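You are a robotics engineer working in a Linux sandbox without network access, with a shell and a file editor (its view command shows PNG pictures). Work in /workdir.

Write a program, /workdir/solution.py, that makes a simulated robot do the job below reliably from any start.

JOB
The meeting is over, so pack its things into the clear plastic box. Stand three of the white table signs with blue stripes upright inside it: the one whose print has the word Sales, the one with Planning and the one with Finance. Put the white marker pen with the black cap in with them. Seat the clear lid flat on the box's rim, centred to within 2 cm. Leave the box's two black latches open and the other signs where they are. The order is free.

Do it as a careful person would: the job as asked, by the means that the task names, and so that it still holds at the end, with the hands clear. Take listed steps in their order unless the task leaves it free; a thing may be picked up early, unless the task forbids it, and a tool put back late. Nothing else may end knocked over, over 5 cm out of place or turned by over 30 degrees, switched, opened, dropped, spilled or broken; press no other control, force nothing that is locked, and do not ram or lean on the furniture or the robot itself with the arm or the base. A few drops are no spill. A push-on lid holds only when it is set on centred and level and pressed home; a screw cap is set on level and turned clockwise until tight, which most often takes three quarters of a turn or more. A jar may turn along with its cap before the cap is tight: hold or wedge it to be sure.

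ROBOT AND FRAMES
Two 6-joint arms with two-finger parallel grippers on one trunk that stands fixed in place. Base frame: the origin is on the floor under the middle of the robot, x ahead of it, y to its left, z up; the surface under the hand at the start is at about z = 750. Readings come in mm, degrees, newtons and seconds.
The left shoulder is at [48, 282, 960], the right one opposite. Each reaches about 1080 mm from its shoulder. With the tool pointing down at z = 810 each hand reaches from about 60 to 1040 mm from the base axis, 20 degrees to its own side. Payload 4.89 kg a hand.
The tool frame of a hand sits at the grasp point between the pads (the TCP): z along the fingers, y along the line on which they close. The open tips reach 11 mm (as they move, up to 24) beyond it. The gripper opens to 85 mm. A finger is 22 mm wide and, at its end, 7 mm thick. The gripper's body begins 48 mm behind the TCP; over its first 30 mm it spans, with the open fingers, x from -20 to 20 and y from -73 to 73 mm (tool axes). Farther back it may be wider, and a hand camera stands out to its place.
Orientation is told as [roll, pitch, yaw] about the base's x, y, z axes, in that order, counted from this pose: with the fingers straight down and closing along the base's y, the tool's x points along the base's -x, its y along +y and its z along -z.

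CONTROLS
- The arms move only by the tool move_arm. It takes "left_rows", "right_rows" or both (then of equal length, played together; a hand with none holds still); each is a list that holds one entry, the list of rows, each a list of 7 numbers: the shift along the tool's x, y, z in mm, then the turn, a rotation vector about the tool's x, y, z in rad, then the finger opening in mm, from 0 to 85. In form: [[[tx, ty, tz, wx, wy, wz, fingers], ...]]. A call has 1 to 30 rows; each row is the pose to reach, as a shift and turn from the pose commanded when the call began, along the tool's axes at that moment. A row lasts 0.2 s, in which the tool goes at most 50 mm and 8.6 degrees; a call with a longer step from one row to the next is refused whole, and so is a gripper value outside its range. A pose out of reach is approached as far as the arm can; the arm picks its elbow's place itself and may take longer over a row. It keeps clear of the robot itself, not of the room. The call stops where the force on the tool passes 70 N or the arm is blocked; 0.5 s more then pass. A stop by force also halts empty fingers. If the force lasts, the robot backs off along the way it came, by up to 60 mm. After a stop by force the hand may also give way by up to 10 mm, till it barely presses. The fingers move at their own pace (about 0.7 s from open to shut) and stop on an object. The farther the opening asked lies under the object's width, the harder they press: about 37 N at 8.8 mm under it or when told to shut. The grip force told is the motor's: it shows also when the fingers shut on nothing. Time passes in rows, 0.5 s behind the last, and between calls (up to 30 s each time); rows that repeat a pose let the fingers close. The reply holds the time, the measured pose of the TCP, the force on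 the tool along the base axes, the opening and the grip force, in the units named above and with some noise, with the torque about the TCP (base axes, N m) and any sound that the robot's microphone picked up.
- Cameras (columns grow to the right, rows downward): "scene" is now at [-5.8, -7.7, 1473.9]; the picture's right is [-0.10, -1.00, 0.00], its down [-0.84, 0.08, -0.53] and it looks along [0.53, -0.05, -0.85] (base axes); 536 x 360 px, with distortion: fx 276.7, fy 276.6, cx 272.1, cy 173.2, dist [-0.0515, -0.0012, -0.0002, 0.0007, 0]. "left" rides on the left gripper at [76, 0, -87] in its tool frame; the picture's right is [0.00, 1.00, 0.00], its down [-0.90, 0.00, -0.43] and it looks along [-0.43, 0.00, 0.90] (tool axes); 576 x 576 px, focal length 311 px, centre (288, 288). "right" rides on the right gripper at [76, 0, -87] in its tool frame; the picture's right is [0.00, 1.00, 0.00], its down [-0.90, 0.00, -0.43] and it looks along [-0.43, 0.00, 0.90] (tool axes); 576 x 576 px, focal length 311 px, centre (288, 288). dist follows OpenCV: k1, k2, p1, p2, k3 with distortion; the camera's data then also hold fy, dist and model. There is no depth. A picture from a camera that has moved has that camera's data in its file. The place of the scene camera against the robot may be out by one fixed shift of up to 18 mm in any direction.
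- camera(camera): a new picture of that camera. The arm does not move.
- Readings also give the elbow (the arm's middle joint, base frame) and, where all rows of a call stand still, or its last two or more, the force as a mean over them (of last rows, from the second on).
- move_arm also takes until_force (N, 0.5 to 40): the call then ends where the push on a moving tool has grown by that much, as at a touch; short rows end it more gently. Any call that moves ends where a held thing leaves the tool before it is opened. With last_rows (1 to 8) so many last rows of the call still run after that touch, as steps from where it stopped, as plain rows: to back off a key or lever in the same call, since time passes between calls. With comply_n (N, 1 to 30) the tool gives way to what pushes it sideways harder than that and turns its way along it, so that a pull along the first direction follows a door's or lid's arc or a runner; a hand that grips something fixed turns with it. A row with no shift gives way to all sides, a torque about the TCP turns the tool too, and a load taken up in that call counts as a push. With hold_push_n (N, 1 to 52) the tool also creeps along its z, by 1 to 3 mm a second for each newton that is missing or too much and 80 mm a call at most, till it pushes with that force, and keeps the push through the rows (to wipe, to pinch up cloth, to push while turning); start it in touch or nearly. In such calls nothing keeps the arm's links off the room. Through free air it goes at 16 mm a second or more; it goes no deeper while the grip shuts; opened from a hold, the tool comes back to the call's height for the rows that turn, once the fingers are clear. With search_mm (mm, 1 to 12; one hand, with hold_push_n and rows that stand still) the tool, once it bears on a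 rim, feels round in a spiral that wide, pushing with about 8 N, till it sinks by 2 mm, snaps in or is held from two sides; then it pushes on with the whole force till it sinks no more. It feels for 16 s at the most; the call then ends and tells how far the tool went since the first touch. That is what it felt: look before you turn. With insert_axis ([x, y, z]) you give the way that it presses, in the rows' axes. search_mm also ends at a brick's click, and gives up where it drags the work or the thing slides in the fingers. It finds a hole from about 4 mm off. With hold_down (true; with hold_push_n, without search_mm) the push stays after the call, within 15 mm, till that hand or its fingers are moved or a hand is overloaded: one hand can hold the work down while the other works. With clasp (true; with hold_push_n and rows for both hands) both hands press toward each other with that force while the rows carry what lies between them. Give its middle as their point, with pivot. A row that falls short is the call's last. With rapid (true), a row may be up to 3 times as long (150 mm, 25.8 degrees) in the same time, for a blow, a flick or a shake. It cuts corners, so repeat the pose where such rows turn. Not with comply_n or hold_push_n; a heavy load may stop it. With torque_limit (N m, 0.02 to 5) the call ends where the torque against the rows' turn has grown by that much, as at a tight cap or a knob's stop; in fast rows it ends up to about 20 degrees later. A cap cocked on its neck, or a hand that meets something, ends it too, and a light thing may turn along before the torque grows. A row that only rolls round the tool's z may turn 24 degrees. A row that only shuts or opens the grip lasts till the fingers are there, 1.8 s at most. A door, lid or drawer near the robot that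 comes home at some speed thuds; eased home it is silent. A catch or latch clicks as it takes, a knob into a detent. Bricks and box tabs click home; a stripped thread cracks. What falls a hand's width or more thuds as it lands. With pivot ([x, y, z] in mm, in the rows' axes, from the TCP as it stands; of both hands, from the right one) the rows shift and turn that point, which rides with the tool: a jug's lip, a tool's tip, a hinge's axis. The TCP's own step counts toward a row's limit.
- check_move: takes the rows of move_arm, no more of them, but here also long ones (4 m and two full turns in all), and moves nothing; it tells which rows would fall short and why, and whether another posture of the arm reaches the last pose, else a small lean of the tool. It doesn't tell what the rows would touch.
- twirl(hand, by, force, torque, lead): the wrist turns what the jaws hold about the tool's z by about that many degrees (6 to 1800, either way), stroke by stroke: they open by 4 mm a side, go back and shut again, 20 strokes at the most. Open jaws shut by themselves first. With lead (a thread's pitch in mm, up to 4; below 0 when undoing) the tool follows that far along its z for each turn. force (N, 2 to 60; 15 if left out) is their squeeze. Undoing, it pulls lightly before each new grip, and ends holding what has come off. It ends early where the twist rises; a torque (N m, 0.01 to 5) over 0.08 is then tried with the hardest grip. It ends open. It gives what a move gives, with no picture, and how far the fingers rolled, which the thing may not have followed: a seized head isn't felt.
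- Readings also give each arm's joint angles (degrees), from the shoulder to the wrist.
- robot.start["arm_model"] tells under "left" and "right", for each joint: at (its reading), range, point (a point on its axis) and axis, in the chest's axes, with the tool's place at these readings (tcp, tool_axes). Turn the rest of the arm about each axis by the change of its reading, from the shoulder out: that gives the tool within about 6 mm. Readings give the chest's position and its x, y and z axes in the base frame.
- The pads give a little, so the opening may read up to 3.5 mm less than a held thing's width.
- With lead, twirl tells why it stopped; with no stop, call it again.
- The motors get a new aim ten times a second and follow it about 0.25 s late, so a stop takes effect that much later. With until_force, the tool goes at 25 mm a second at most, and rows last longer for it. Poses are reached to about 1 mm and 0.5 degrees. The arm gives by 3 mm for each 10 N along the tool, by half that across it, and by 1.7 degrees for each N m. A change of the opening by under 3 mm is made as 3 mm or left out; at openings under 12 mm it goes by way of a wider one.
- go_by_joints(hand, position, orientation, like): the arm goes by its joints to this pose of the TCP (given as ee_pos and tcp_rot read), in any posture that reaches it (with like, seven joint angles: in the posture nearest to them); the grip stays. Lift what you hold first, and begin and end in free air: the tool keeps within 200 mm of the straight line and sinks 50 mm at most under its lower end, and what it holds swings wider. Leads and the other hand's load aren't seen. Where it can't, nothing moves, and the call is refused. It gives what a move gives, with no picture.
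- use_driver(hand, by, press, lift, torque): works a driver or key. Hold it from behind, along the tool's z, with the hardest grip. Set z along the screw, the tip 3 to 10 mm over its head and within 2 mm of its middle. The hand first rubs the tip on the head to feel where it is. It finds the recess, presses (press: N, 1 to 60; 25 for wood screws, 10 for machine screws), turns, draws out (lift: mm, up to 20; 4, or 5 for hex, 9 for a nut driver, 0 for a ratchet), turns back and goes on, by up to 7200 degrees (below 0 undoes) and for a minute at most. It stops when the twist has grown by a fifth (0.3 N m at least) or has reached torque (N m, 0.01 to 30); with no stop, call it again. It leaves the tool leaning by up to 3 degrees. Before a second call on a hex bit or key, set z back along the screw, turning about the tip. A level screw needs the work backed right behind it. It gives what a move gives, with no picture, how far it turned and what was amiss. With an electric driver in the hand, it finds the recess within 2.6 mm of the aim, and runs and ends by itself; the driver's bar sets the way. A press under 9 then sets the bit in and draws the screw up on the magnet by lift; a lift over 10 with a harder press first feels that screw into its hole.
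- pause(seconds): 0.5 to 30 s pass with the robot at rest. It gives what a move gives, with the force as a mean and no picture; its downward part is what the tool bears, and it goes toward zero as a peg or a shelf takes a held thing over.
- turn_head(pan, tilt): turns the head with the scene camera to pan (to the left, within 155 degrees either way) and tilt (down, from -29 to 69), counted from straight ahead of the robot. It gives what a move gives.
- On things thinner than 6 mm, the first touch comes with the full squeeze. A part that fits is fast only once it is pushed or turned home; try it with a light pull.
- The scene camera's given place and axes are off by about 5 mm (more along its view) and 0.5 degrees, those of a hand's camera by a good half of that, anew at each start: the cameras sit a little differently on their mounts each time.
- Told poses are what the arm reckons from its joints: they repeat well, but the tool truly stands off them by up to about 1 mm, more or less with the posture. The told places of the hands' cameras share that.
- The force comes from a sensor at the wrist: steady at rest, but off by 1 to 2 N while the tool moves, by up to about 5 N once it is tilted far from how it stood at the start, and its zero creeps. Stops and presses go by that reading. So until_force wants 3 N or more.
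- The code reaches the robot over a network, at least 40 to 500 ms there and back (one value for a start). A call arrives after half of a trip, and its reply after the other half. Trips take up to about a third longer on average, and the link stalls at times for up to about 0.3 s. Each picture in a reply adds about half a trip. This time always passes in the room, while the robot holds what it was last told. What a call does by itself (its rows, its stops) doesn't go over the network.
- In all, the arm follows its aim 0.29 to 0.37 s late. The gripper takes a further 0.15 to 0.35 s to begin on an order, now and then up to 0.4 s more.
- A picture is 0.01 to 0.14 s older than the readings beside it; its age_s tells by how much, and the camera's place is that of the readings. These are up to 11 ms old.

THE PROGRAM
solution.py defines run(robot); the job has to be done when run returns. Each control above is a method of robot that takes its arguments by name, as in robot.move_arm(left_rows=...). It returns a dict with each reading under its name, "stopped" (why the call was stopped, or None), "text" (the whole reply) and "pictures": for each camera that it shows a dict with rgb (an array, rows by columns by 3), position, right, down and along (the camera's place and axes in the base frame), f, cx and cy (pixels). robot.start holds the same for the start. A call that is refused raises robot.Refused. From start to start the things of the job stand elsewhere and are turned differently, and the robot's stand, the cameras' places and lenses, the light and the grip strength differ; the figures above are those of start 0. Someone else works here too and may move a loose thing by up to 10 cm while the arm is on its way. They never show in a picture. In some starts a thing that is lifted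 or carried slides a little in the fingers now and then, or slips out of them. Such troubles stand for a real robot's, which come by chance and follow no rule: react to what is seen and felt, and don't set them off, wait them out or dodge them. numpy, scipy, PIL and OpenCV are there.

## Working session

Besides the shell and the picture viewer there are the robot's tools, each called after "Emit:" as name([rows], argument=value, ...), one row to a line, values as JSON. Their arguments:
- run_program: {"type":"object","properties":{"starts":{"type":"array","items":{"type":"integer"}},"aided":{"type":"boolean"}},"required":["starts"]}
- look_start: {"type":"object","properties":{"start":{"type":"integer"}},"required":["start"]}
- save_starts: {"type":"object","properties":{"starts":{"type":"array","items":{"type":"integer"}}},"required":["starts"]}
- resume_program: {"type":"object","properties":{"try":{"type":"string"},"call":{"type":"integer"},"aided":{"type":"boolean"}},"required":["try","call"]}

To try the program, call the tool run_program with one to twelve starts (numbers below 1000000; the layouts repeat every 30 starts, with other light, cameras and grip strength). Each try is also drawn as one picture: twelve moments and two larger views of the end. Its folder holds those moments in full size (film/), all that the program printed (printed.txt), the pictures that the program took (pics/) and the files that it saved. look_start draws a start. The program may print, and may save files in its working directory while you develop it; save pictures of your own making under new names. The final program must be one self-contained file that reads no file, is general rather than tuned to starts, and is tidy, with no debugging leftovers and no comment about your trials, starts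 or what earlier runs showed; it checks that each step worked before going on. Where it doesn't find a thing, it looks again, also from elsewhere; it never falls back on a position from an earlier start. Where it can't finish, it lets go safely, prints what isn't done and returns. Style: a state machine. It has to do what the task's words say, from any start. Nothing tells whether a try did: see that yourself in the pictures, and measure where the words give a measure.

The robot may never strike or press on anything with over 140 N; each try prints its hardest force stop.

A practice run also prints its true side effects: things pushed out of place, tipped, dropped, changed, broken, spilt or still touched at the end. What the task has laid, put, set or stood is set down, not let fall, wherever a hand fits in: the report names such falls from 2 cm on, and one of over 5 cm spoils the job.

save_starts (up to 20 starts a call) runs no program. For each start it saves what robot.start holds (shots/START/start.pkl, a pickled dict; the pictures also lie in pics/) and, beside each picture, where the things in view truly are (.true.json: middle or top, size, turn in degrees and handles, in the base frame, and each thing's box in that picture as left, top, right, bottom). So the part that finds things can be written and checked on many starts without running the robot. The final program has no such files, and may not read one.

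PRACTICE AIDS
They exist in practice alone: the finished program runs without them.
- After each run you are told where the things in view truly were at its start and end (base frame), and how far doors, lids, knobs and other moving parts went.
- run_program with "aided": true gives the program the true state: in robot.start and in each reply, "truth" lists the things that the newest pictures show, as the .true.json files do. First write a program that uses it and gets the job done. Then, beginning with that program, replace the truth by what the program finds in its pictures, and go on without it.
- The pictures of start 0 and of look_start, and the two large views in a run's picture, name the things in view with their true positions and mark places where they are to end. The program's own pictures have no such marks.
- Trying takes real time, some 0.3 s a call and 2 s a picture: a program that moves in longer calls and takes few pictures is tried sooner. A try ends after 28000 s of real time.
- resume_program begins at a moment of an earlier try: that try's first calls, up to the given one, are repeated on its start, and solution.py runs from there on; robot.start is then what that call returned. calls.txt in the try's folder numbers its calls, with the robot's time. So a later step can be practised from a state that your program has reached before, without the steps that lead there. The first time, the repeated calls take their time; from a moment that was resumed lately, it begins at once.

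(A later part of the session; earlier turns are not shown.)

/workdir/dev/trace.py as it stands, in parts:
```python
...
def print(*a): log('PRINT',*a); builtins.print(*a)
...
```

Emit:
run_program(starts=[200,202,203,204,205,206,208,212,218,231,267,209])

```text
start 200: the program ran to its end; ended at 486 s after 211 calls; force stops 0; side effects: none; picture: runs/076_start200/film.png
truly, at the start (base frame, mm): table sign middle [759.0, -375.0, 804.0], turned 91.0 degrees; storage box top [553.0, 90.0, 754.0], turned 2.0 degrees; table sign middle [461.0, -598.0, 804.0], turned -150.0 degrees; table sign middle [300.0, 130.0, 804.0], turned 92.0 degrees; marker pen middle [508.0, 430.0, 759.0], turned -90.0 degrees; clear box lid middle [468.0, -295.0, 758.0], turned 8.0 degrees; rim of the clear storage box top [553.0, 90.0, 881.0], turned 2.0 degrees; left latch of the clear box middle [345.0, 81.0, 860.0], turned to 158.0 degrees (shut 0.0, open 158.0); clear storage box middle [553.0, 90.0, 822.0], turned 2.0 degrees; right latch of the clear box middle [761.0, 99.0, 860.0], turned to 158.0 degrees (shut 0.0, open 158.0)
truly, at the end (base frame, mm): table sign middle [591.0, 98.0, 808.0], turned 2.0 degrees; storage box top [554.0, 98.0, 754.0], turned 2.0 degrees; table sign middle [592.0, 33.0, 808.0], turned -178.0 degrees; table sign middle [588.0, 162.0, 808.0], turned 2.0 degrees; marker pen middle [462.0, 103.0, 764.0], turned -177.0 degrees; clear box lid middle [556.0, 96.0, 889.0], turned 2.0 degrees; rim of the clear storage box top [554.0, 98.0, 881.0], turned 2.0 degrees; table sign middle [650.0, 600.0, 804.0], turned -76.0 degrees; earbud case lid middle [795.0, -562.0, 937.0], turned to -0.0 degrees (shut 0.0, open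 100.0)
truly, parts that move: left latch of the clear box turns from 0 (shut) to 158 (open) degrees: 158 at the start, 158 to 158 on the way, 158 at the end; right latch of the clear box turns from 0 (shut) to 158 (open) degrees: 158 at the start, 158 to 158 on the way, 158 at the end; earbud case lid turns from 0 (shut) to 100 (open) degrees: -0 at the start, -0 to -0 on the way, -0 at the end; canister flap turns from 0 (shut) to 130 (open) degrees: -0 at the start, -0 to -0 on the way, -0 at the end; right cable flap turns from 0 (shut) to 100 (open) degrees: -0 at the start, -0 to -0 on the way, -0 at the end; right pedestal top drawer slides from 0 (shut) to 360 (open) mm: 0 at the start, 0 to 0 on the way, 0 at the end
All is packed and the lid is seated.

start 202: the program ran to its end; ended at 535 s after 254 calls; force stops 0; side effects: none; picture: runs/076_start202/film.png
truly, at the start (base frame, mm): table sign middle [741.0, -247.0, 804.0], turned -101.0 degrees; storage box top [652.0, 120.0, 754.0], turned -99.0 degrees; table sign middle [474.0, -672.0, 804.0], turned -1.0 degrees; table sign middle [429.0, 181.0, 804.0], turned 91.0 degrees; marker pen middle [508.0, 480.0, 759.0], turned -90.0 degrees; clear box lid middle [461.0, -405.0, 758.0], turned 8.0 degrees; rim of the clear storage box top [652.0, 120.0, 881.0], turned -99.0 degrees; left latch of the clear box middle [684.0, 325.0, 860.0], turned to 158.0 degrees (shut 0.0, open 158.0); right latch of the clear box middle [620.0, -86.0, 860.0], turned to 158.0 degrees (shut 0.0, open 158.0); clear storage box middle [652.0, 120.0, 822.0], turned -99.0 degrees; earbud case lid middle [795.0, -512.0, 937.0], turned to -0.0 degrees (shut 0.0, open 100.0); power bank middle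 [846.0, -441.0, 917.0], turned -133.0 degrees; earbud case middle [795.0, -512.0, 916.0], turned -70.0 degrees; canister flap middle [906.0, -491.0, 1032.0], turned to -0.0 degrees (shut 0.0, open 130.0); yellow canister lid middle [905.0, -492.0, 1020.0], turned -123.0 degrees
truly, at the end (base frame, mm): table sign middle [651.0, 157.0, 808.0], turned -99.0 degrees; storage box top [645.0, 122.0, 754.0], turned -99.0 degrees; table sign middle [588.0, 166.0, 808.0], turned 80.0 degrees; table sign middle [715.0, 147.0, 808.0], turned 80.0 degrees; marker pen middle [617.0, 16.0, 764.0], turned -99.0 degrees; clear box lid middle [646.0, 123.0, 889.0], turned 81.0 degrees; rim of the clear storage box top [645.0, 122.0, 881.0], turned -99.0 degrees; table sign middle [650.0, 650.0, 804.0], turned -76.0 degrees; earbud case lid middle [795.0, -512.0, 937.0], turned to -0.0 degrees (shut 0.0, open 100.0)
truly, parts that move: left latch of the clear box turns from 0 (shut) to 158 (open) degrees: 158 at the start, 158 to 158 on the way, 158 at the end; right latch of the clear box turns from 0 (shut) to 158 (open) degrees: 158 at the start, 158 to 158 on the way, 158 at the end; earbud case lid turns from 0 (shut) to 100 (open) degrees: -0 at the start, -0 to -0 on the way, -0 at the end; canister flap turns from 0 (shut) to 130 (open) degrees: -0 at the start, -0 to -0 on the way, -0 at the end; right cable flap turns from 0 (shut) to 100 (open) degrees: -0 at the start, -0 to -0 on the way, -0 at the end; right pedestal top drawer slides from 0 (shut) to 360 (open) mm: 0 at the start, 0 to 0 on the way, 0 at the end
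Setback in CARRY: the Sales slipped out of the fingers
All is packed and the lid is seated.

start 203: the program ran to its end; ended at 727 s after 349 calls; force stops 0; side effects: sign was dropped, not set down; table sign was let fall 12 cm into its place; picture: runs/076_start203/film.png
truly, at the start (base frame, mm): table sign middle [775.0, -291.0, 804.0], turned 87.0 degrees; storage box top [694.0, 263.0, 754.0], turned 86.0 degrees; table sign middle [554.0, -504.0, 804.0], turned -154.0 degrees; table sign middle [371.0, 99.0, 804.0], turned -79.0 degrees; marker pen middle [558.0, 530.0, 759.0], turned -90.0 degrees; clear box lid middle [508.0, -210.0, 758.0], turned 8.0 degrees; rim of the clear storage box top [694.0, 263.0, 881.0], turned 86.0 degrees; clear storage box middle [694.0, 263.0, 822.0], turned 86.0 degrees; right latch of the clear box middle [707.0, 471.0, 860.0], turned to 158.0 degrees (shut 0.0, open 158.0); left latch of the clear box middle [681.0, 55.0, 860.0], turned to 158.0 degrees (shut 0.0, open 158.0)
truly, at the end (base frame, mm): table sign middle [692.0, 300.0, 808.0], turned 86.0 degrees; storage box top [688.0, 264.0, 754.0], turned 86.0 degrees; table sign middle [626.0, 286.0, 808.0], turned -94.0 degrees; table sign middle [755.0, 296.0, 808.0], turned -94.0 degrees; marker pen middle [701.0, 168.0, 764.0], turned -94.0 degrees; clear box lid middle [689.0, 264.0, 889.0], turned 86.0 degrees; rim of the clear storage box top [688.0, 264.0, 881.0], turned 86.0 degrees; right latch of the clear box middle [702.0, 471.0, 860.0], turned to 158.0 degrees (shut 0.0, open 158.0)
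truly, parts that move: right latch of the clear box turns from 0 (shut) to 158 (open) degrees: 158 at the start, 158 to 158 on the way, 158 at the end; left latch of the clear box turns from 0 (shut) to 158 (open) degrees: 158 at the start, 158 to 158 on the way, 158 at the end; earbud case lid turns from 0 (shut) to 100 (open) degrees: -0 at the start, -0 to -0 on the way, -0 at the end; canister flap turns from 0 (shut) to 130 (open) degrees: -0 at the start, -0 to -0 on the way, -0 at the end; right cable flap turns from 0 (shut) to 100 (open) degrees: -0 at the start, -0 to -0 on the way, -0 at the end; right pedestal top drawer slides from 0 (shut) to 360 (open) mm: 0 at the start, 0 to 0 on the way, 0 at the end; drawer key turns from 0 (shut) to 90 (open) degrees: 90 at the start, 90 to 90 on the way, 90 at the end; right pedestal middle drawer slides from 0 (shut) to 360 (open) mm: 0 at the start, 0 to 0 on the way, 0 at the end
Setback in CARRY: the Sales slipped out of the fingers
Setback in TAKE: the Planning slipped out of the fingers
Setback in TAKE: the lid slipped out of the fingers
All is packed and the lid is seated.

start 204: the program ran to its end; ended at 415 s after 218 calls; force stops 0; side effects: none; picture: runs/076_start204/film.png
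truly, at the start (base frame, mm): table sign middle [831.0, -166.0, 804.0], turned 91.0 degrees; storage box top [619.0, 221.0, 754.0], turned -89.0 degrees; table sign middle [386.0, -506.0, 804.0], turned 144.0 degrees; table sign middle [366.0, 103.0, 804.0], turned -126.0 degrees; marker pen middle [558.0, 530.0, 759.0], turned -90.0 degrees; clear box lid middle [535.0, -192.0, 758.0], turned 8.0 degrees; rim of the clear storage box top [619.0, 221.0, 881.0], turned -89.0 degrees; right latch of the clear box middle [621.0, 13.0, 860.0], turned to 158.0 degrees (shut 0.0, open 158.0); clear storage box middle [619.0, 221.0, 822.0], turned -89.0 degrees; left latch of the clear box middle [617.0, 430.0, 860.0], turned to 158.0 degrees (shut 0.0, open 158.0)
truly, at the end (base frame, mm): table sign middle [546.0, 255.0, 808.0], turned 90.0 degrees; storage box top [610.0, 222.0, 754.0], turned -90.0 degrees; table sign middle [675.0, 256.0, 808.0], turned 90.0 degrees; table sign middle [611.0, 257.0, 808.0], turned -90.0 degrees; marker pen middle [600.0, 111.0, 764.0], turned -90.0 degrees; clear box lid middle [612.0, 222.0, 889.0], turned -90.0 degrees; rim of the clear storage box top [610.0, 222.0, 881.0], turned -90.0 degrees; left latch of the clear box middle [610.0, 430.0, 860.0], turned to 158.0 degrees (shut 0.0, open 158.0)
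truly, parts that move: right latch of the clear box turns from 0 (shut) to 158 (open) degrees: 158 at the start, 158 to 158 on the way, 158 at the end; left latch of the clear box turns from 0 (shut) to 158 (open) degrees: 158 at the start, 158 to 158 on the way, 158 at the end; earbud case lid turns from 0 (shut) to 100 (open) degrees: -0 at the start, -0 to -0 on the way, -0 at the end; canister flap turns from 0 (shut) to 130 (open) degrees: -0 at the start, -0 to -0 on the way, -0 at the end; right cable flap turns from 0 (shut) to 100 (open) degrees: -0 at the start, -0 to -0 on the way, -0 at the end; drawer key turns from 0 (shut) to 90 (open) degrees: 90 at the start, 90 to 90 on the way, 90 at the end; right pedestal top drawer slides from 0 (shut) to 360 (open) mm: 0 at the start, 0 to 0 on the way, 0 at the end
All is packed and the lid is seated.

start 205: the program ran to its end; ended at 537 s after 253 calls; force stops 0; side effects: none; picture: runs/076_start205/film.png
truly, at the start (base frame, mm): table sign middle [783.0, -327.0, 804.0], turned 115.0 degrees; storage box top [569.0, 121.0, 754.0], turned -89.0 degrees; table sign middle [432.0, -697.0, 804.0], turned 38.0 degrees; table sign middle [316.0, 254.0, 804.0], turned 43.0 degrees; marker pen middle [508.0, 430.0, 759.0], turned -90.0 degrees; clear box lid middle [430.0, -412.0, 758.0], turned 8.0 degrees; rim of the clear storage box top [569.0, 121.0, 881.0], turned -89.0 degrees; clear storage box middle [569.0, 121.0, 822.0], turned -89.0 degrees; right latch of the clear box middle [571.0, -87.0, 860.0], turned to 158.0 degrees (shut 0.0, open 158.0); left latch of the clear box middle [567.0, 329.0, 860.0], turned to 158.0 degrees (shut 0.0, open 158.0); power bank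 middle [846.0, -491.0, 917.0], turned -133.0 degrees; earbud case lid middle [795.0, -562.0, 937.0], turned to -0.0 degrees (shut 0.0, open 100.0); earbud case middle [795.0, -562.0, 916.0], turned -70.0 degrees; canister flap middle [906.0, -541.0, 1032.0], turned to -0.0 degrees (shut 0.0, open 130.0); yellow canister lid middle [905.0, -542.0, 1020.0], turned -123.0 degrees
truly, at the end (base frame, mm): table sign middle [500.0, 157.0, 808.0], turned 90.0 degrees; storage box top [563.0, 121.0, 754.0], turned -90.0 degrees; table sign middle [564.0, 156.0, 808.0], turned 90.0 degrees; table sign middle [628.0, 156.0, 808.0], turned 90.0 degrees; marker pen middle [553.0, 9.0, 764.0], turned -90.0 degrees; clear box lid middle [564.0, 121.0, 889.0], turned 90.0 degrees; rim of the clear storage box top [563.0, 121.0, 881.0], turned -90.0 degrees; left latch of the clear box middle [562.0, 329.0, 860.0], turned to 158.0 degrees (shut 0.0, open 158.0); table sign middle [650.0, 600.0, 804.0], turned -76.0 degrees; earbud case lid middle [795.0, -562.0, 937.0], turned to -0.0 degrees (shut 0.0, open 100.0)
truly, parts that move: right latch of the clear box turns from 0 (shut) to 158 (open) degrees: 158 at the start, 158 to 158 on the way, 158 at the end; left latch of the clear box turns from 0 (shut) to 158 (open) degrees: 158 at the start, 158 to 158 on the way, 158 at the end; earbud case lid turns from 0 (shut) to 100 (open) degrees: -0 at the start, -0 to -0 on the way, -0 at the end; canister flap turns from 0 (shut) to 130 (open) degrees: -0 at the start, -0 to -0 on the way, -0 at the end; right cable flap turns from 0 (shut) to 100 (open) degrees: -0 at the start, -0 to -0 on the way, -0 at the end; right pedestal top drawer slides from 0 (shut) to 360 (open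) mm: 0 at the start, 0 to 0 on the way, 0 at the end
Setback in TAKE: the Sales slipped out of the fingers
All is packed and the lid is seated.

start 206: the program ran to its end; ended at 418 s after 217 calls; force stops 0; side effects: none; picture: runs/076_start206/film.png
truly, at the start (base frame, mm): table sign middle [717.0, -138.0, 804.0], turned 99.0 degrees; storage box top [533.0, 225.0, 754.0], turned -102.0 degrees; table sign middle [427.0, -573.0, 804.0], turned 157.0 degrees; table sign middle [262.0, 272.0, 804.0], turned -115.0 degrees; marker pen middle [458.0, 530.0, 759.0], turned -90.0 degrees; clear box lid middle [436.0, -294.0, 758.0], turned 8.0 degrees; rim of the clear storage box top [533.0, 225.0, 881.0], turned -102.0 degrees; right latch of the clear box middle [490.0, 21.0, 860.0], turned to 158.0 degrees (shut 0.0, open 158.0); left latch of the clear box middle [576.0, 429.0, 860.0], turned to 158.0 degrees (shut 0.0, open 158.0); clear storage box middle [533.0, 225.0, 822.0], turned -102.0 degrees; power bank middle [796.0, -391.0, 917.0], turned -133.0 degrees; earbud case lid middle [746.0, -461.0, 937.0], turned to -0.0 degrees (shut 0.0, open 100.0); earbud case middle [746.0, -461.0, 916.0], turned -70.0 degrees; canister flap middle [856.0, -441.0, 1032.0], turned to -0.0 degrees (shut 0.0, open 130.0); yellow canister lid middle [855.0, -442.0, 1020.0], turned -123.0 degrees
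truly, at the end (base frame, mm): table sign middle [532.0, 262.0, 808.0], turned 77.0 degrees; storage box top [525.0, 228.0, 754.0], turned -102.0 degrees; table sign middle [469.0, 278.0, 808.0], turned -103.0 degrees; table sign middle [595.0, 250.0, 808.0], turned -103.0 degrees; marker pen middle [496.0, 141.0, 764.0], turned -102.0 degrees; clear box lid middle [526.0, 228.0, 889.0], turned 78.0 degrees; rim of the clear storage box top [525.0, 228.0, 881.0], turned -102.0 degrees; left latch of the clear box middle [570.0, 432.0, 860.0], turned to 158.0 degrees (shut 0.0, open 158.0); earbud case lid middle [746.0, -461.0, 937.0], turned to -0.0 degrees (shut 0.0, open 100.0); earbud case middle [746.0, -461.0, 916.0], turned -70.0 degrees; table sign middle [600.0, 700.0, 804.0], turned -76.0 degrees
truly, parts that move: right latch of the clear box turns from 0 (shut) to 158 (open) degrees: 158 at the start, 158 to 158 on the way, 158 at the end; left latch of the clear box turns from 0 (shut) to 158 (open) degrees: 158 at the start, 158 to 158 on the way, 158 at the end; earbud case lid turns from 0 (shut) to 100 (open) degrees: -0 at the start, -0 to -0 on the way, -0 at the end; canister flap turns from 0 (shut) to 130 (open) degrees: -0 at the start, -0 to -0 on the way, -0 at the end; right cable flap turns from 0 (shut) to 100 (open) degrees: -0 at the start, -0 to -0 on the way, -0 at the end; right pedestal top drawer slides from 0 (shut) to 360 (open) mm: 0 at the start, 0 to 0 on the way, 0 at the end
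All is packed and the lid is seated.

start 208: the program ran to its end; ended at 482 s after 217 calls; force stops 0; side effects: none; picture: runs/076_start208/film.png
truly, at the start (base frame, mm): table sign middle [761.0, -330.0, 804.0], turned -67.0 degrees; storage box top [561.0, 164.0, 754.0], turned -91.0 degrees; table sign middle [501.0, -680.0, 804.0], turned 149.0 degrees; table sign middle [306.0, 223.0, 804.0], turned 92.0 degrees; marker pen middle [508.0, 430.0, 759.0], turned -90.0 degrees; clear box lid middle [462.0, -322.0, 758.0], turned 8.0 degrees; rim of the clear storage box top [561.0, 164.0, 881.0], turned -91.0 degrees; clear storage box middle [561.0, 164.0, 822.0], turned -91.0 degrees; left latch of the clear box middle [563.0, 372.0, 860.0], turned to 158.0 degrees (shut 0.0, open 158.0); right latch of the clear box middle [559.0, -44.0, 860.0], turned to 158.0 degrees (shut 0.0, open 158.0); black marker pen cap middle [561.0, 430.0, 760.0], turned -90.0 degrees
truly, at the end (base frame, mm): table sign middle [551.0, 128.0, 808.0], turned -91.0 degrees; storage box top [552.0, 165.0, 754.0], turned -91.0 degrees; table sign middle [488.0, 128.0, 808.0], turned -90.0 degrees; table sign middle [615.0, 130.0, 808.0], turned 90.0 degrees; marker pen middle [561.0, 276.0, 764.0], turned 89.0 degrees; clear box lid middle [554.0, 164.0, 889.0], turned 89.0 degrees; rim of the clear storage box top [552.0, 165.0, 881.0], turned -91.0 degrees; left latch of the clear box middle [555.0, 373.0, 860.0], turned to 158.0 degrees (shut 0.0, open 158.0); table sign middle [650.0, 600.0, 804.0], turned -76.0 degrees; earbud case lid middle [795.0, -562.0, 937.0], turned to -0.0 degrees (shut 0.0, open 100.0)
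truly, parts that move: left latch of the clear box turns from 0 (shut) to 158 (open) degrees: 158 at the start, 158 to 158 on the way, 158 at the end; right latch of the clear box turns from 0 (shut) to 158 (open) degrees: 158 at the start, 158 to 158 on the way, 158 at the end; earbud case lid turns from 0 (shut) to 100 (open) degrees: -0 at the start, -0 to -0 on the way, -0 at the end; canister flap turns from 0 (shut) to 130 (open) degrees: -0 at the start, -0 to -0 on the way, -0 at the end; right cable flap turns from 0 (shut) to 100 (open) degrees: -0 at the start, -0 to -0 on the way, -0 at the end; drawer key turns from 0 (shut) to 90 (open) degrees: 90 at the start, 90 to 90 on the way, 90 at the end; right pedestal top drawer slides from 0 (shut) to 360 (open) mm: 0 at the start, 0 to 0 on the way, 0 at the end
All is packed and the lid is seated.

start 212: the program ran to its end; ended at 478 s after 220 calls; force stops 0; side effects: none; picture: runs/076_start212/film.png
truly, at the start (base frame, mm): table sign middle [793.0, -499.0, 804.0], turned -102.0 degrees; storage box top [609.0, 238.0, 754.0], turned -89.0 degrees; table sign middle [537.0, -593.0, 804.0], turned 141.0 degrees; table sign middle [356.0, 124.0, 804.0], turned -99.0 degrees; marker pen middle [558.0, 480.0, 759.0], turned -90.0 degrees; clear box lid middle [514.0, -241.0, 758.0], turned 8.0 degrees; rim of the clear storage box top [609.0, 238.0, 881.0], turned -89.0 degrees; clear storage box middle [609.0, 238.0, 822.0], turned -89.0 degrees; left latch of the clear box middle [604.0, 446.0, 860.0], turned to 158.0 degrees (shut 0.0, open 158.0); right latch of the clear box middle [614.0, 30.0, 860.0], turned to 158.0 degrees (shut 0.0, open 158.0)
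truly, at the end (base frame, mm): table sign middle [602.0, 274.0, 808.0], turned -89.0 degrees; storage box top [602.0, 238.0, 754.0], turned -89.0 degrees; table sign middle [666.0, 259.0, 808.0], turned 91.0 degrees; table sign middle [538.0, 273.0, 808.0], turned -89.0 degrees; marker pen middle [595.0, 133.0, 764.0], turned -89.0 degrees; clear box lid middle [603.0, 239.0, 889.0], turned 91.0 degrees; rim of the clear storage box top [602.0, 238.0, 881.0], turned -89.0 degrees; left latch of the clear box middle [599.0, 446.0, 860.0], turned to 158.0 degrees (shut 0.0, open 158.0)
truly, parts that move: left latch of the clear box turns from 0 (shut) to 158 (open) degrees: 158 at the start, 158 to 158 on the way, 158 at the end; right latch of the clear box turns from 0 (shut) to 158 (open) degrees: 158 at the start, 158 to 158 on the way, 158 at the end; earbud case lid turns from 0 (shut) to 100 (open) degrees: -0 at the start, -0 to -0 on the way, -0 at the end; canister flap turns from 0 (shut) to 130 (open) degrees: -0 at the start, -0 to -0 on the way, -0 at the end; drawer key turns from 0 (shut) to 90 (open) degrees: 90 at the start, 90 to 90 on the way, 90 at the end; right cable flap turns from 0 (shut) to 100 (open) degrees: -0 at the start, -0 to -0 on the way, -0 at the end; right pedestal top drawer slides from 0 (shut) to 360 (open) mm: 0 at the start, 0 to 0 on the way, 0 at the end
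All is packed and the lid is seated.

start 218: the program ran to its end; ended at 608 s after 270 calls; force stops 0; side effects: none; picture: runs/076_start218/film.png
truly, at the start (base frame, mm): table sign middle [834.0, -198.0, 804.0], turned 102.0 degrees; storage box top [647.0, 196.0, 754.0], turned 113.0 degrees; table sign middle [559.0, -557.0, 804.0], turned 153.0 degrees; table sign middle [361.0, 42.0, 804.0], turned -102.0 degrees; marker pen middle [558.0, 480.0, 759.0], turned -90.0 degrees; clear box lid middle [530.0, -260.0, 758.0], turned 8.0 degrees; rim of the clear storage box top [647.0, 196.0, 881.0], turned 113.0 degrees; left latch of the clear box middle [729.0, 5.0, 860.0], turned to 158.0 degrees (shut 0.0, open 158.0); right latch of the clear box middle [565.0, 387.0, 860.0], turned to 158.0 degrees (shut 0.0, open 158.0); clear storage box middle [647.0, 196.0, 822.0], turned 113.0 degrees
truly, at the end (base frame, mm): table sign middle [629.0, 226.0, 808.0], turned -67.0 degrees; storage box top [641.0, 194.0, 754.0], turned 113.0 degrees; table sign middle [687.0, 252.0, 808.0], turned 113.0 degrees; table sign middle [567.0, 204.0, 808.0], turned -68.0 degrees; marker pen middle [674.0, 89.0, 764.0], turned -68.0 degrees; clear box lid middle [642.0, 195.0, 889.0], turned 113.0 degrees; rim of the clear storage box top [641.0, 194.0, 881.0], turned 113.0 degrees; right latch of the clear box middle [561.0, 386.0, 860.0], turned to 158.0 degrees (shut 0.0, open 158.0)
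truly, parts that move: left latch of the clear box turns from 0 (shut) to 158 (open) degrees: 158 at the start, 158 to 158 on the way, 158 at the end; right latch of the clear box turns from 0 (shut) to 158 (open) degrees: 158 at the start, 158 to 158 on the way, 158 at the end; earbud case lid turns from 0 (shut) to 100 (open) degrees: -0 at the start, -0 to -0 on the way, -0 at the end; canister flap turns from 0 (shut) to 130 (open) degrees: -0 at the start, -0 to -0 on the way, -0 at the end; right cable flap turns from 0 (shut) to 100 (open) degrees: -0 at the start, -0 to -0 on the way, -0 at the end; right pedestal top drawer slides from 0 (shut) to 360 (open) mm: 0 at the start, 0 to 0 on the way, 0 at the end; drawer key turns from 0 (shut) to 90 (open) degrees: 90 at the start, 90 to 90 on the way, 90 at the end
Setback in TAKE: the Planning slipped out of the fingers
All is packed and the lid is seated.

start 231: the program ran to its end; ended at 446 s after 217 calls; force stops 0; side effects: none; picture: runs/076_start231/film.png
truly, at the start (base frame, mm): table sign middle [806.0, -266.0, 804.0], turned 90.0 degrees; storage box top [549.0, 214.0, 754.0], turned -91.0 degrees; table sign middle [581.0, -584.0, 804.0], turned -124.0 degrees; table sign middle [334.0, 64.0, 804.0], turned 77.0 degrees; marker pen middle [508.0, 480.0, 759.0], turned -90.0 degrees; clear box lid middle [453.0, -279.0, 758.0], turned 8.0 degrees; rim of the clear storage box top [549.0, 214.0, 881.0], turned -91.0 degrees; clear storage box middle [549.0, 214.0, 822.0], turned -91.0 degrees; left latch of the clear box middle [553.0, 422.0, 860.0], turned to 158.0 degrees (shut 0.0, open 158.0); right latch of the clear box middle [545.0, 6.0, 860.0], turned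 to 158.0 degrees (shut 0.0, open 158.0); black marker pen cap middle [561.0, 480.0, 760.0], turned -90.0 degrees
truly, at the end (base frame, mm): table sign middle [542.0, 250.0, 808.0], turned 89.0 degrees; storage box top [541.0, 215.0, 754.0], turned -91.0 degrees; table sign middle [479.0, 253.0, 808.0], turned -91.0 degrees; table sign middle [606.0, 248.0, 808.0], turned 89.0 degrees; marker pen middle [529.0, 107.0, 764.0], turned -91.0 degrees; clear box lid middle [543.0, 215.0, 889.0], turned 89.0 degrees; rim of the clear storage box top [541.0, 215.0, 881.0], turned -91.0 degrees; left latch of the clear box middle [545.0, 423.0, 860.0], turned to 158.0 degrees (shut 0.0, open 158.0)
truly, parts that move: left latch of the clear box turns from 0 (shut) to 158 (open) degrees: 158 at the start, 158 to 158 on the way, 158 at the end; right latch of the clear box turns from 0 (shut) to 158 (open) degrees: 158 at the start, 158 to 158 on the way, 158 at the end; earbud case lid turns from 0 (shut) to 100 (open) degrees: -0 at the start, -0 to -0 on the way, -0 at the end; canister flap turns from 0 (shut) to 130 (open) degrees: -0 at the start, -0 to -0 on the way, -0 at the end; right cable flap turns from 0 (shut) to 100 (open) degrees: -0 at the start, -0 to -0 on the way, -0 at the end; right pedestal top drawer slides from 0 (shut) to 360 (open) mm: 0 at the start, 0 to 0 on the way, 0 at the end; drawer key turns from 0 (shut) to 90 (open) degrees: 90 at the start, 90 to 90 on the way, 90 at the end
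All is packed and the lid is seated.

start 267: the program ran to its end; ended at 582 s after 288 calls; force stops 0; side effects: none; picture: runs/076_start267/film.png
truly, at the start (base frame, mm): table sign middle [724.0, -183.0, 804.0], turned 92.0 degrees; storage box top [648.0, 250.0, 754.0], turned 78.0 degrees; table sign middle [288.0, -524.0, 804.0], turned -98.0 degrees; table sign middle [324.0, 290.0, 804.0], turned 72.0 degrees; marker pen middle [508.0, 530.0, 759.0], turned -90.0 degrees; clear box lid middle [457.0, -225.0, 758.0], turned 8.0 degrees; rim of the clear storage box top [648.0, 250.0, 881.0], turned 78.0 degrees; left latch of the clear box middle [603.0, 47.0, 860.0], turned to 158.0 degrees (shut 0.0, open 158.0); earbud case lid middle [796.0, -461.0, 937.0], turned to -0.0 degrees (shut 0.0, open 100.0); power bank middle [846.0, -391.0, 917.0], turned -133.0 degrees; clear storage box middle [648.0, 250.0, 822.0], turned 78.0 degrees; right latch of the clear box middle [693.0, 453.0, 860.0], turned to 158.0 degrees (shut 0.0, open 158.0); earbud case middle [796.0, -461.0, 916.0], turned -70.0 degrees
truly, at the end (base frame, mm): table sign middle [714.0, 274.0, 808.0], turned 77.0 degrees; storage box top [642.0, 251.0, 754.0], turned 77.0 degrees; table sign middle [587.0, 300.0, 808.0], turned -103.0 degrees; table sign middle [651.0, 282.0, 808.0], turned 77.0 degrees; marker pen middle [611.0, 162.0, 764.0], turned -102.0 degrees; clear box lid middle [643.0, 252.0, 889.0], turned 77.0 degrees; rim of the clear storage box top [642.0, 251.0, 881.0], turned 77.0 degrees; right latch of the clear box middle [687.0, 454.0, 860.0], turned to 158.0 degrees (shut 0.0, open 158.0)
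truly, parts that move: left latch of the clear box turns from 0 (shut) to 158 (open) degrees: 158 at the start, 158 to 158 on the way, 158 at the end; earbud case lid turns from 0 (shut) to 100 (open) degrees: -0 at the start, -0 to -0 on the way, -0 at the end; right latch of the clear box turns from 0 (shut) to 158 (open) degrees: 158 at the start, 158 to 158 on the way, 158 at the end; canister flap turns from 0 (shut) to 130 (open) degrees: -0 at the start, -0 to -0 on the way, -0 at the end; right cable flap turns from 0 (shut) to 100 (open) degrees: -0 at the start, -0 to -0 on the way, -0 at the end; drawer key turns from 0 (shut) to 90 (open) degrees: 90 at the start, 90 to 90 on the way, 90 at the end; right pedestal top drawer slides from 0 (shut) to 360 (open) mm: 0 at the start, 0 to 0 on the way, 0 at the end
Setback in TAKE: the Sales slipped out of the fingers
All is packed and the lid is seated.

start 209: the program ran to its end; ended at 948 s after 445 calls; force stops 0; side effects: storage box was pushed out of place; picture: runs/076_start209/film.png
truly, at the start (base frame, mm): table sign middle [811.0, -280.0, 804.0], turned -67.0 degrees; storage box top [619.0, 171.0, 754.0], turned -89.0 degrees; table sign middle [507.0, -608.0, 804.0], turned -54.0 degrees; table sign middle [359.0, 183.0, 804.0], turned 60.0 degrees; marker pen middle [558.0, 480.0, 759.0], turned -90.0 degrees; clear box lid middle [498.0, -316.0, 758.0], turned 8.0 degrees; rim of the clear storage box top [619.0, 171.0, 881.0], turned -89.0 degrees; left latch of the clear box middle [617.0, 379.0, 860.0], turned to 158.0 degrees (shut 0.0, open 158.0); clear storage box middle [619.0, 171.0, 822.0], turned -89.0 degrees; right latch of the clear box middle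 [621.0, -37.0, 860.0], turned to 158.0 degrees (shut 0.0, open 158.0)
truly, at the end (base frame, mm): table sign middle [522.0, -28.0, 808.0], turned 80.0 degrees; storage box top [532.0, 0.0, 754.0], turned -101.0 degrees; table sign middle [464.0, -19.0, 808.0], turned -101.0 degrees; table sign middle [602.0, 20.0, 808.0], turned 79.0 degrees; clear box lid middle [483.0, -343.0, 758.0], turned 5.0 degrees; rim of the clear storage box top [532.0, 0.0, 881.0], turned -101.0 degrees
truly, parts that move: left latch of the clear box turns from 0 (shut) to 158 (open) degrees: 158 at the start, 158 to 158 on the way, 158 at the end; right latch of the clear box turns from 0 (shut) to 158 (open) degrees: 158 at the start, 158 to 158 on the way, 158 at the end; earbud case lid turns from 0 (shut) to 100 (open) degrees: -0 at the start, -0 to -0 on the way, -0 at the end; canister flap turns from 0 (shut) to 130 (open) degrees: -0 at the start, -0 to -0 on the way, -0 at the end; right cable flap turns from 0 (shut) to 100 (open) degrees: -0 at the start, -0 to -0 on the way, -0 at the end; drawer key turns from 0 (shut) to 90 (open) degrees: 90 at the start, 90 to 90 on the way, 90 at the end; right pedestal top drawer slides from 0 (shut) to 360 (open) mm: 0 at the start, 0 to 0 on the way, 0 at the end
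Setback in CARRY: the pen slipped out of the fingers
Setback in SET_DOWN: the Sales met something above its place
Setback in SET_DOWN: the Sales met something above its place
Setback in SET_DOWN: the Sales met something above its place
Not done: the pen is not in the box; the lid is not seated on the box.
```

View /workdir/runs/076_start209/film.png

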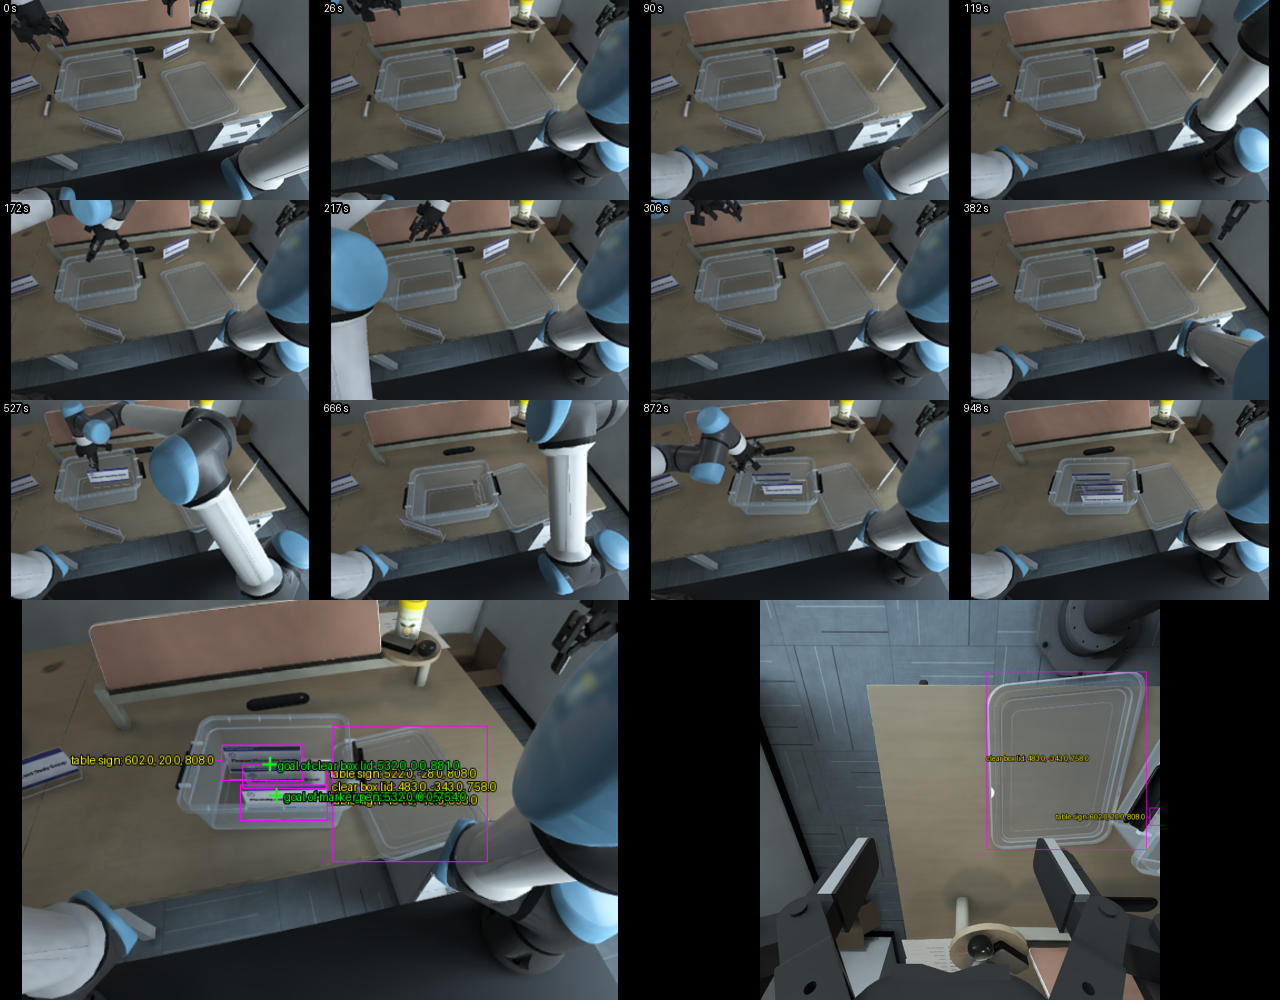

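```bash
cd /workdir && cat > dev/calls.sh <<'EOF'
#!/bin/bash
awk -v a=${2:-58} '$1>=a' runs/$1/calls.txt | awk '{c=substr($4,1,1); if($4=="camera")c="P"; if($4=="pause") c=" ["$1" pause t"$2"] "; if($4=="check_move") c="."; printf "%s", c; if($1%20==0) printf "<%s t%d>", $1,$2}'; echo
EOF
chmod +x dev/calls.sh; dev/calls.sh 076_start209; dev/calls.sh 076_start203; cut -c1-170 /tmp/h3.out | tail -30
```

```text
P.m<60 t136>Pm.mmmmm.m [71 pause t159.9] .m.mP.mP.<80 t172>mP.mP.mP.mP.mP.mP.mP<100 t212>.mP.mP.mP.mP.mP.mP.m<120 t249>P.mP.m.mP.mP.mP.mP.m<140 t287>.mP.mP.mP.mP.mP.m.mP<160 t319>.mP.mP.mP.mP.m.mP.mP<180 t357>.mP.mP.mP.m.mP.mP.mP<200 t393>.mP.mP.m.mP.mP.mP.mP<220 t426>.mP.m.mP.mP.mP.mP.mP<240 t460>.m.mP.mP.m.mP.mPm.mm<260 t509>m.m.Pmmm.m.m.mmmm.m.<280 t565>m.mm.mmmm.mP.mm.mP.m<300 t605>.mP.mP.mP.mP.m.mP.mP<320 t652>.m.mmP.mm.mP.m.mP.mP<340 t699>.mP.m.mP.mP.m.mPm.mm<360 t744>mm.m.Pmmmmm.mP.mP.m.<380 t790>mP.mPm.mmmmm.m.P.m.P<400 t838>mmmmm.mP.mP.mP.m.mP.<420 t883>mPm.mmm.mm.Pmmmmm.mP<440 t936>.mP.m
P.m<60 t125>Pm.mmmmm.m.Pmmmmm.mP<80 t170>.mP.mP.m.mPm.mmm.mm [100 pause t217.3] <100 t217>.m.m.mP.mP.mP.mP.mP.<120 t262>mP.mPm.mmm.m.Pmmmmm.<140 t304>mP.mP.m.mP.mPm.mmm [159 pause t341.6] .<160 t341>m.mP.mP.mP.mP.mP.mmP<180 t385>.mPm.mmm.m.mmmmmmm.m<200 t438>P.m.mP.mPm.mmm.m.Pmm<220 t485>mmm.mP.mP.m.mP.m.mP.<240 t517>m.mP.mPm.mmm.mm.Pmmm<260 t568>mm.m.mP.mP.mP.mP.m.m<280 t600>P.mPm.mmmm [291 pause t622.1] .m.mP.mP.<300 t632>mP.m.mP.mP.m.mP.mPm.<320 t669>mmmm.m.Pmmmmmmmmmmm.<340 t710>m.mP.mP.m
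(11, 0, 'pen', 'pen (522 463 750 h-10 l0.0) boxgap 61') DROP penL>desk SalR PlaR>desk FinL>desk PlaR>desk FinL>desk PlaR>desk FinL>desk PlaR>desk FinL>desk PlaR>desk FinL
(15, 1, 'pen', 'pen (504 364 750 h0 l0.0) boxgap 3') DROP pen-none SalR PlaR FinL pen-none pen-none FAIL
(21, 0, 'pen', 'pen (466 401 750 h-2 l0.0) boxgap 16') DROP pen-none SalR(snug) PlaR FinL pen-none pen-none FAIL
(29, 2, 'pen', 'pen (564 393 750 h18 l0.0) boxgap 38') DROP pen-none SalR PlaR FinL pen-none pen-none FAIL
failed {'pen': 4, 'sign': 0, 'lid': 0} of 270
```

```bash
cd /workdir && cat > solution.py <<'EOF'
import numpy as np
def show(r):
    print([r[k] for k in ('right_ee_pos','right_tcp_rot','right_gripper_width','right_ft_force','right_torque') if k in r],[(t['name'][:12],t['centre'],t['tilt'],t['yaw']) for t in r.get('truth',[]) if t['name'] in('marker pen','clear storage box') or t['name']=='table sign' and t['centre'][2]>830])
def run(robot):
    show(robot.start)
    show(robot.camera(camera='right'))
    show(robot.camera(camera='scene'))
    r=robot.pause(seconds=2); print({k:r[k] for k in r if 'mean' in k or 'torque' in k})
EOF
cp runs/076_start209/film/0[48]_*.png /tmp/; ls runs/076_start209/pics | sed -n 1,400p | grep png | tr '\n' ' ' | cut -c1-600
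```

```text
000_left.png 000_right.png 000_scene.png 006_left.png 010_left.png 014_left.png 017_left.png 021_left.png 028_right.png 032_right.png 036_right.png 039_right.png 043_right.png 050_left.png 054_left.png 060_right.png 064_right.png 070_left.png 073_left.png 077_left.png 095_left.png 098_left.png 102_left.png 106_left.png 109_left.png 113_left.png 116_left.png 120_left.png 123_left.png 127_left.png 130_left.png 133_left.png 137_left.png 140_left.png 144_left.png 147_left.png 150_left.png 156_right.png 159_right.png 163_right.png 166_right.png 172_left.png 175_left.png 178_left.png 181_left.png 18
```

Emit:
resume_program(try="076_start209", call=265, aided=true)

```text
start 209: the program ran to its end; ended at 524 s after 3 calls; force stops 0; side effects: sign is still touched; picture: runs/077_start209/film.png
truly, at the start (base frame, mm): table sign middle [811.0, -280.0, 804.0], turned -67.0 degrees; storage box top [619.0, 171.0, 754.0], turned -89.0 degrees; table sign middle [507.0, -608.0, 804.0], turned -54.0 degrees; table sign middle [359.0, 183.0, 804.0], turned 60.0 degrees; marker pen middle [558.0, 480.0, 759.0], turned -90.0 degrees; clear box lid middle [498.0, -316.0, 758.0], turned 8.0 degrees; rim of the clear storage box top [619.0, 171.0, 881.0], turned -89.0 degrees; left latch of the clear box middle [617.0, 379.0, 860.0], turned to 158.0 degrees (shut 0.0, open 158.0); clear storage box middle [619.0, 171.0, 822.0], turned -89.0 degrees; right latch of the clear box middle [621.0, -37.0, 860.0], turned to 158.0 degrees (shut 0.0, open 158.0)
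truly, at the end (base frame, mm): table sign middle [620.0, 131.0, 964.0], turned -89.0 degrees; storage box top [619.0, 171.0, 754.0], turned -89.0 degrees; table sign middle [507.0, -608.0, 804.0], turned -54.0 degrees; table sign middle [359.0, 183.0, 804.0], turned 60.0 degrees; marker pen middle [550.0, 1030.0, 760.0], turned -110.0 degrees; clear box lid middle [481.0, -322.0, 758.0], turned 10.0 degrees; rim of the clear storage box top [619.0, 171.0, 881.0], turned -89.0 degrees; clear storage box middle [619.0, 171.0, 822.0], turned -89.0 degrees; right latch of the clear box middle [621.0, -37.0, 860.0], turned to 158.0 degrees (shut 0.0, open 158.0); left latch of the clear box middle [617.0, 379.0, 860.0], turned to 158.0 degrees (shut 0.0, open 158.0)
truly, parts that move: left latch of the clear box turns from 0 (shut) to 158 (open) degrees: 158 at the start, 158 to 158 on the way, 158 at the end; right latch of the clear box turns from 0 (shut) to 158 (open) degrees: 158 at the start, 158 to 158 on the way, 158 at the end; earbud case lid turns from 0 (shut) to 100 (open) degrees: -0 at the start, -0 to -0 on the way, -0 at the end; canister flap turns from 0 (shut) to 130 (open) degrees: -0 at the start, -0 to -0 on the way, -0 at the end; right cable flap turns from 0 (shut) to 100 (open) degrees: -0 at the start, -0 to -0 on the way, -0 at the end; drawer key turns from 0 (shut) to 90 (open) degrees: 90 at the start, 90 to 90 on the way, 90 at the end
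[[619.3, 167.5, 1037.0], [0.1, 0.1, 91.0], 4.0, [0.5, -0.4, -1.7], [0.1, 0.06, -0.02]] [('table sign', [620.0, 131.0, 964.0], 6, -89.0), ('marker pen', [550.0, 1030.0, 760.0], 90, -110.0), ('clear storag', [619.0, 171.0, 822.0], 0, -89.0)]
[] [('table sign', [620.0, 131.0, 964.0], 6, -89.0), ('marker pen', [550.0, 1030.0, 760.0], 90, -110.0), ('clear storag', [619.0, 171.0, 822.0], 0, -89.0)]
[] [('table sign', [620.0, 131.0, 964.0], 6, -89.0), ('marker pen', [550.0, 1030.0, 760.0], 90, -110.0), ('clear storag', [619.0, 171.0, 822.0], 0, -89.0)]
{'left_mean force': [0.34, -0.49, -0.57], 'left_torque': [0.04, 0.03, 0.0], 'right_mean force': [0.69, -0.29, -1.61], 'right_torque': [0.1, 0.05, -0.01]}
```

```bash
cd /workdir && ls runs/076_start203/film | tr '\n' ' '; ls runs/076_start203/pics | grep png | awk 'NR>22' | tr '\n' ' '; awk '($1>=128 && $1<=140) || ($1>=212 && $1<=224) || ($1>=250 && $1<=264)' runs/076_start203/calls.txt | awk '{printf "%s:%s:%s ", $1,$2,substr($4,1,3)}'
```

```text
00_0s.png 01_27s.png 02_52s.png 03_102s.png 04_134s.png 05_174s.png 06_229s.png 07_296s.png 08_374s.png 09_475s.png 10_593s.png 11_727s.png 103_left.png 106_left.png 112_right.png 131_left.png 134_left.png 137_left.png 141_left.png 145_left.png 148_left.png 151_left.png 161_left.png 170_left.png 173_left.png 179_right.png 182_right.png 194_right.png 197_right.png 201_right.png 204_right.png 208_right.png 212_right.png 215_right.png 235_right.png 241_left.png 244_left.png 254_left.png 262_left.png 266_left.png 271_right.png 276_left.png 281_right.png 285_right.png 295_right.png 306_left.png 309_left.png 312_left.png 316_left.png 321_right.png 324_right.png 337_right.png 340_right.png 343_right.png 348_left.png 351_left.png 357_right.png 360_right.png 370_right.png 387_left.png 390_left.png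 128:278.4:mov 129:280.2:mov 130:283.6:mov 131:283.8:che 132:285.3:mov 133:285.5:che 134:285.7:cam 135:292.9:mov 136:296.4:mov 137:299.1:mov 138:300.9:mov 139:303.8:mov 140:304.4:che 212:463.9:mov 213:465.8:mov 214:470.1:mov 215:470.4:che 216:474.9:mov 217:475.1:che 218:475.2:cam 219:482.5:mov 220:485.9:mov 221:488.1:mov 222:490.0:mov 223:492.9:mov 224:493.4:che 250:539.7:mov 251:541.6:mov 252:544.9:mov 253:545.2:che 254:550.1:mov 255:554.9:mov 256:555.1:che 257:555.3:cam 258:562.5:mov 259:566.2:mov 260:568.2:mov 261:569.9:mov 262:572.8:mov 263:573.3:che 264:579.0:mov 
```

View /workdir/runs/076_start203/film.png

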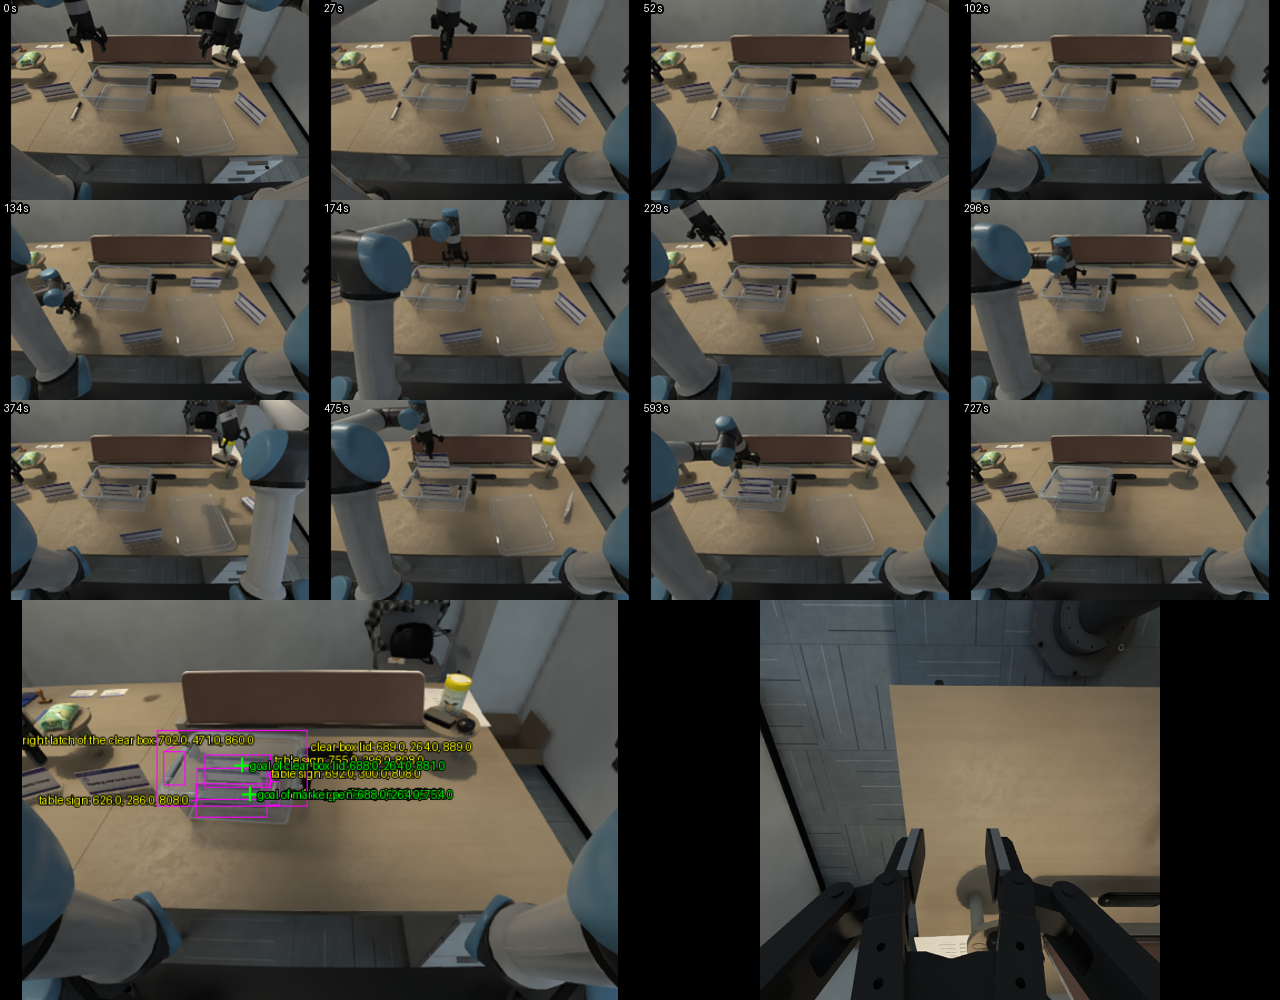

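```bash
cd /workdir && cat > solution.py <<'EOF'
def show(r):
    print([r[k] for k in ('left_ee_pos','left_tcp_rot','left_gripper_width','right_ee_pos','right_tcp_rot','right_gripper_width') if k in r],[(t['centre'],t['tilt'],t['yaw']) for t in r.get('truth',[]) if t['name']=='table sign' and t['centre'][1]<500])
def run(robot):
    show(robot.start)
    show(robot.camera(camera='scene'))
EOF
```

```text
(no output)
```

Emit:
resume_program(try="076_start203", call=139, aided=true)

```text
start 203: the program ran to its end; ended at 304 s after 1 calls; force stops 0; side effects: sign was dropped, not set down; table sign was let fall 12 cm into its place; picture: runs/078_start203/film.png
truly, at the start (base frame, mm): table sign middle [775.0, -291.0, 804.0], turned 87.0 degrees; storage box top [694.0, 263.0, 754.0], turned 86.0 degrees; table sign middle [554.0, -504.0, 804.0], turned -154.0 degrees; table sign middle [371.0, 99.0, 804.0], turned -79.0 degrees; marker pen middle [558.0, 530.0, 759.0], turned -90.0 degrees; clear box lid middle [508.0, -210.0, 758.0], turned 8.0 degrees; rim of the clear storage box top [694.0, 263.0, 881.0], turned 86.0 degrees; clear storage box middle [694.0, 263.0, 822.0], turned 86.0 degrees; right latch of the clear box middle [707.0, 471.0, 860.0], turned to 158.0 degrees (shut 0.0, open 158.0); left latch of the clear box middle [681.0, 55.0, 860.0], turned to 158.0 degrees (shut 0.0, open 158.0)
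truly, at the end (base frame, mm): table sign middle [697.0, 299.0, 808.0], turned 86.0 degrees; storage box top [694.0, 263.0, 754.0], turned 86.0 degrees; table sign middle [554.0, -504.0, 804.0], turned -154.0 degrees; table sign middle [371.0, 99.0, 804.0], turned -79.0 degrees; marker pen middle [706.0, 156.0, 763.0], turned -94.0 degrees; clear box lid middle [508.0, -210.0, 758.0], turned 8.0 degrees; rim of the clear storage box top [694.0, 263.0, 881.0], turned 86.0 degrees; clear storage box middle [694.0, 263.0, 822.0], turned 86.0 degrees; right latch of the clear box middle [707.0, 471.0, 860.0], turned to 158.0 degrees (shut 0.0, open 158.0); left latch of the clear box middle [681.0, 55.0, 860.0], turned to 158.0 degrees (shut 0.0, open 158.0); black marker pen cap middle [759.0, 153.0, 764.0], turned -94.0 degrees
truly, parts that move: right latch of the clear box turns from 0 (shut) to 158 (open) degrees: 158 at the start, 158 to 158 on the way, 158 at the end; left latch of the clear box turns from 0 (shut) to 158 (open) degrees: 158 at the start, 158 to 158 on the way, 158 at the end; earbud case lid turns from 0 (shut) to 100 (open) degrees: -0 at the start, -0 to -0 on the way, -0 at the end; right cable flap turns from 0 (shut) to 100 (open) degrees: -0 at the start, -0 to -0 on the way, -0 at the end
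[[695.8, 298.1, 1026.6], [0.0, 0.1, 86.3], 29.9, [401.1, -560.3, 1149.9], [0.1, 0.1, 0.0], 0.0] [([697.0, 299.0, 808.0], 0, 86.0), ([554.0, -504.0, 804.0], 0, -154.0), ([371.0, 99.0, 804.0], 0, -79.0)]
[] [([697.0, 299.0, 808.0], 0, 86.0), ([554.0, -504.0, 804.0], 0, -154.0), ([371.0, 99.0, 804.0], 0, -79.0)]
```

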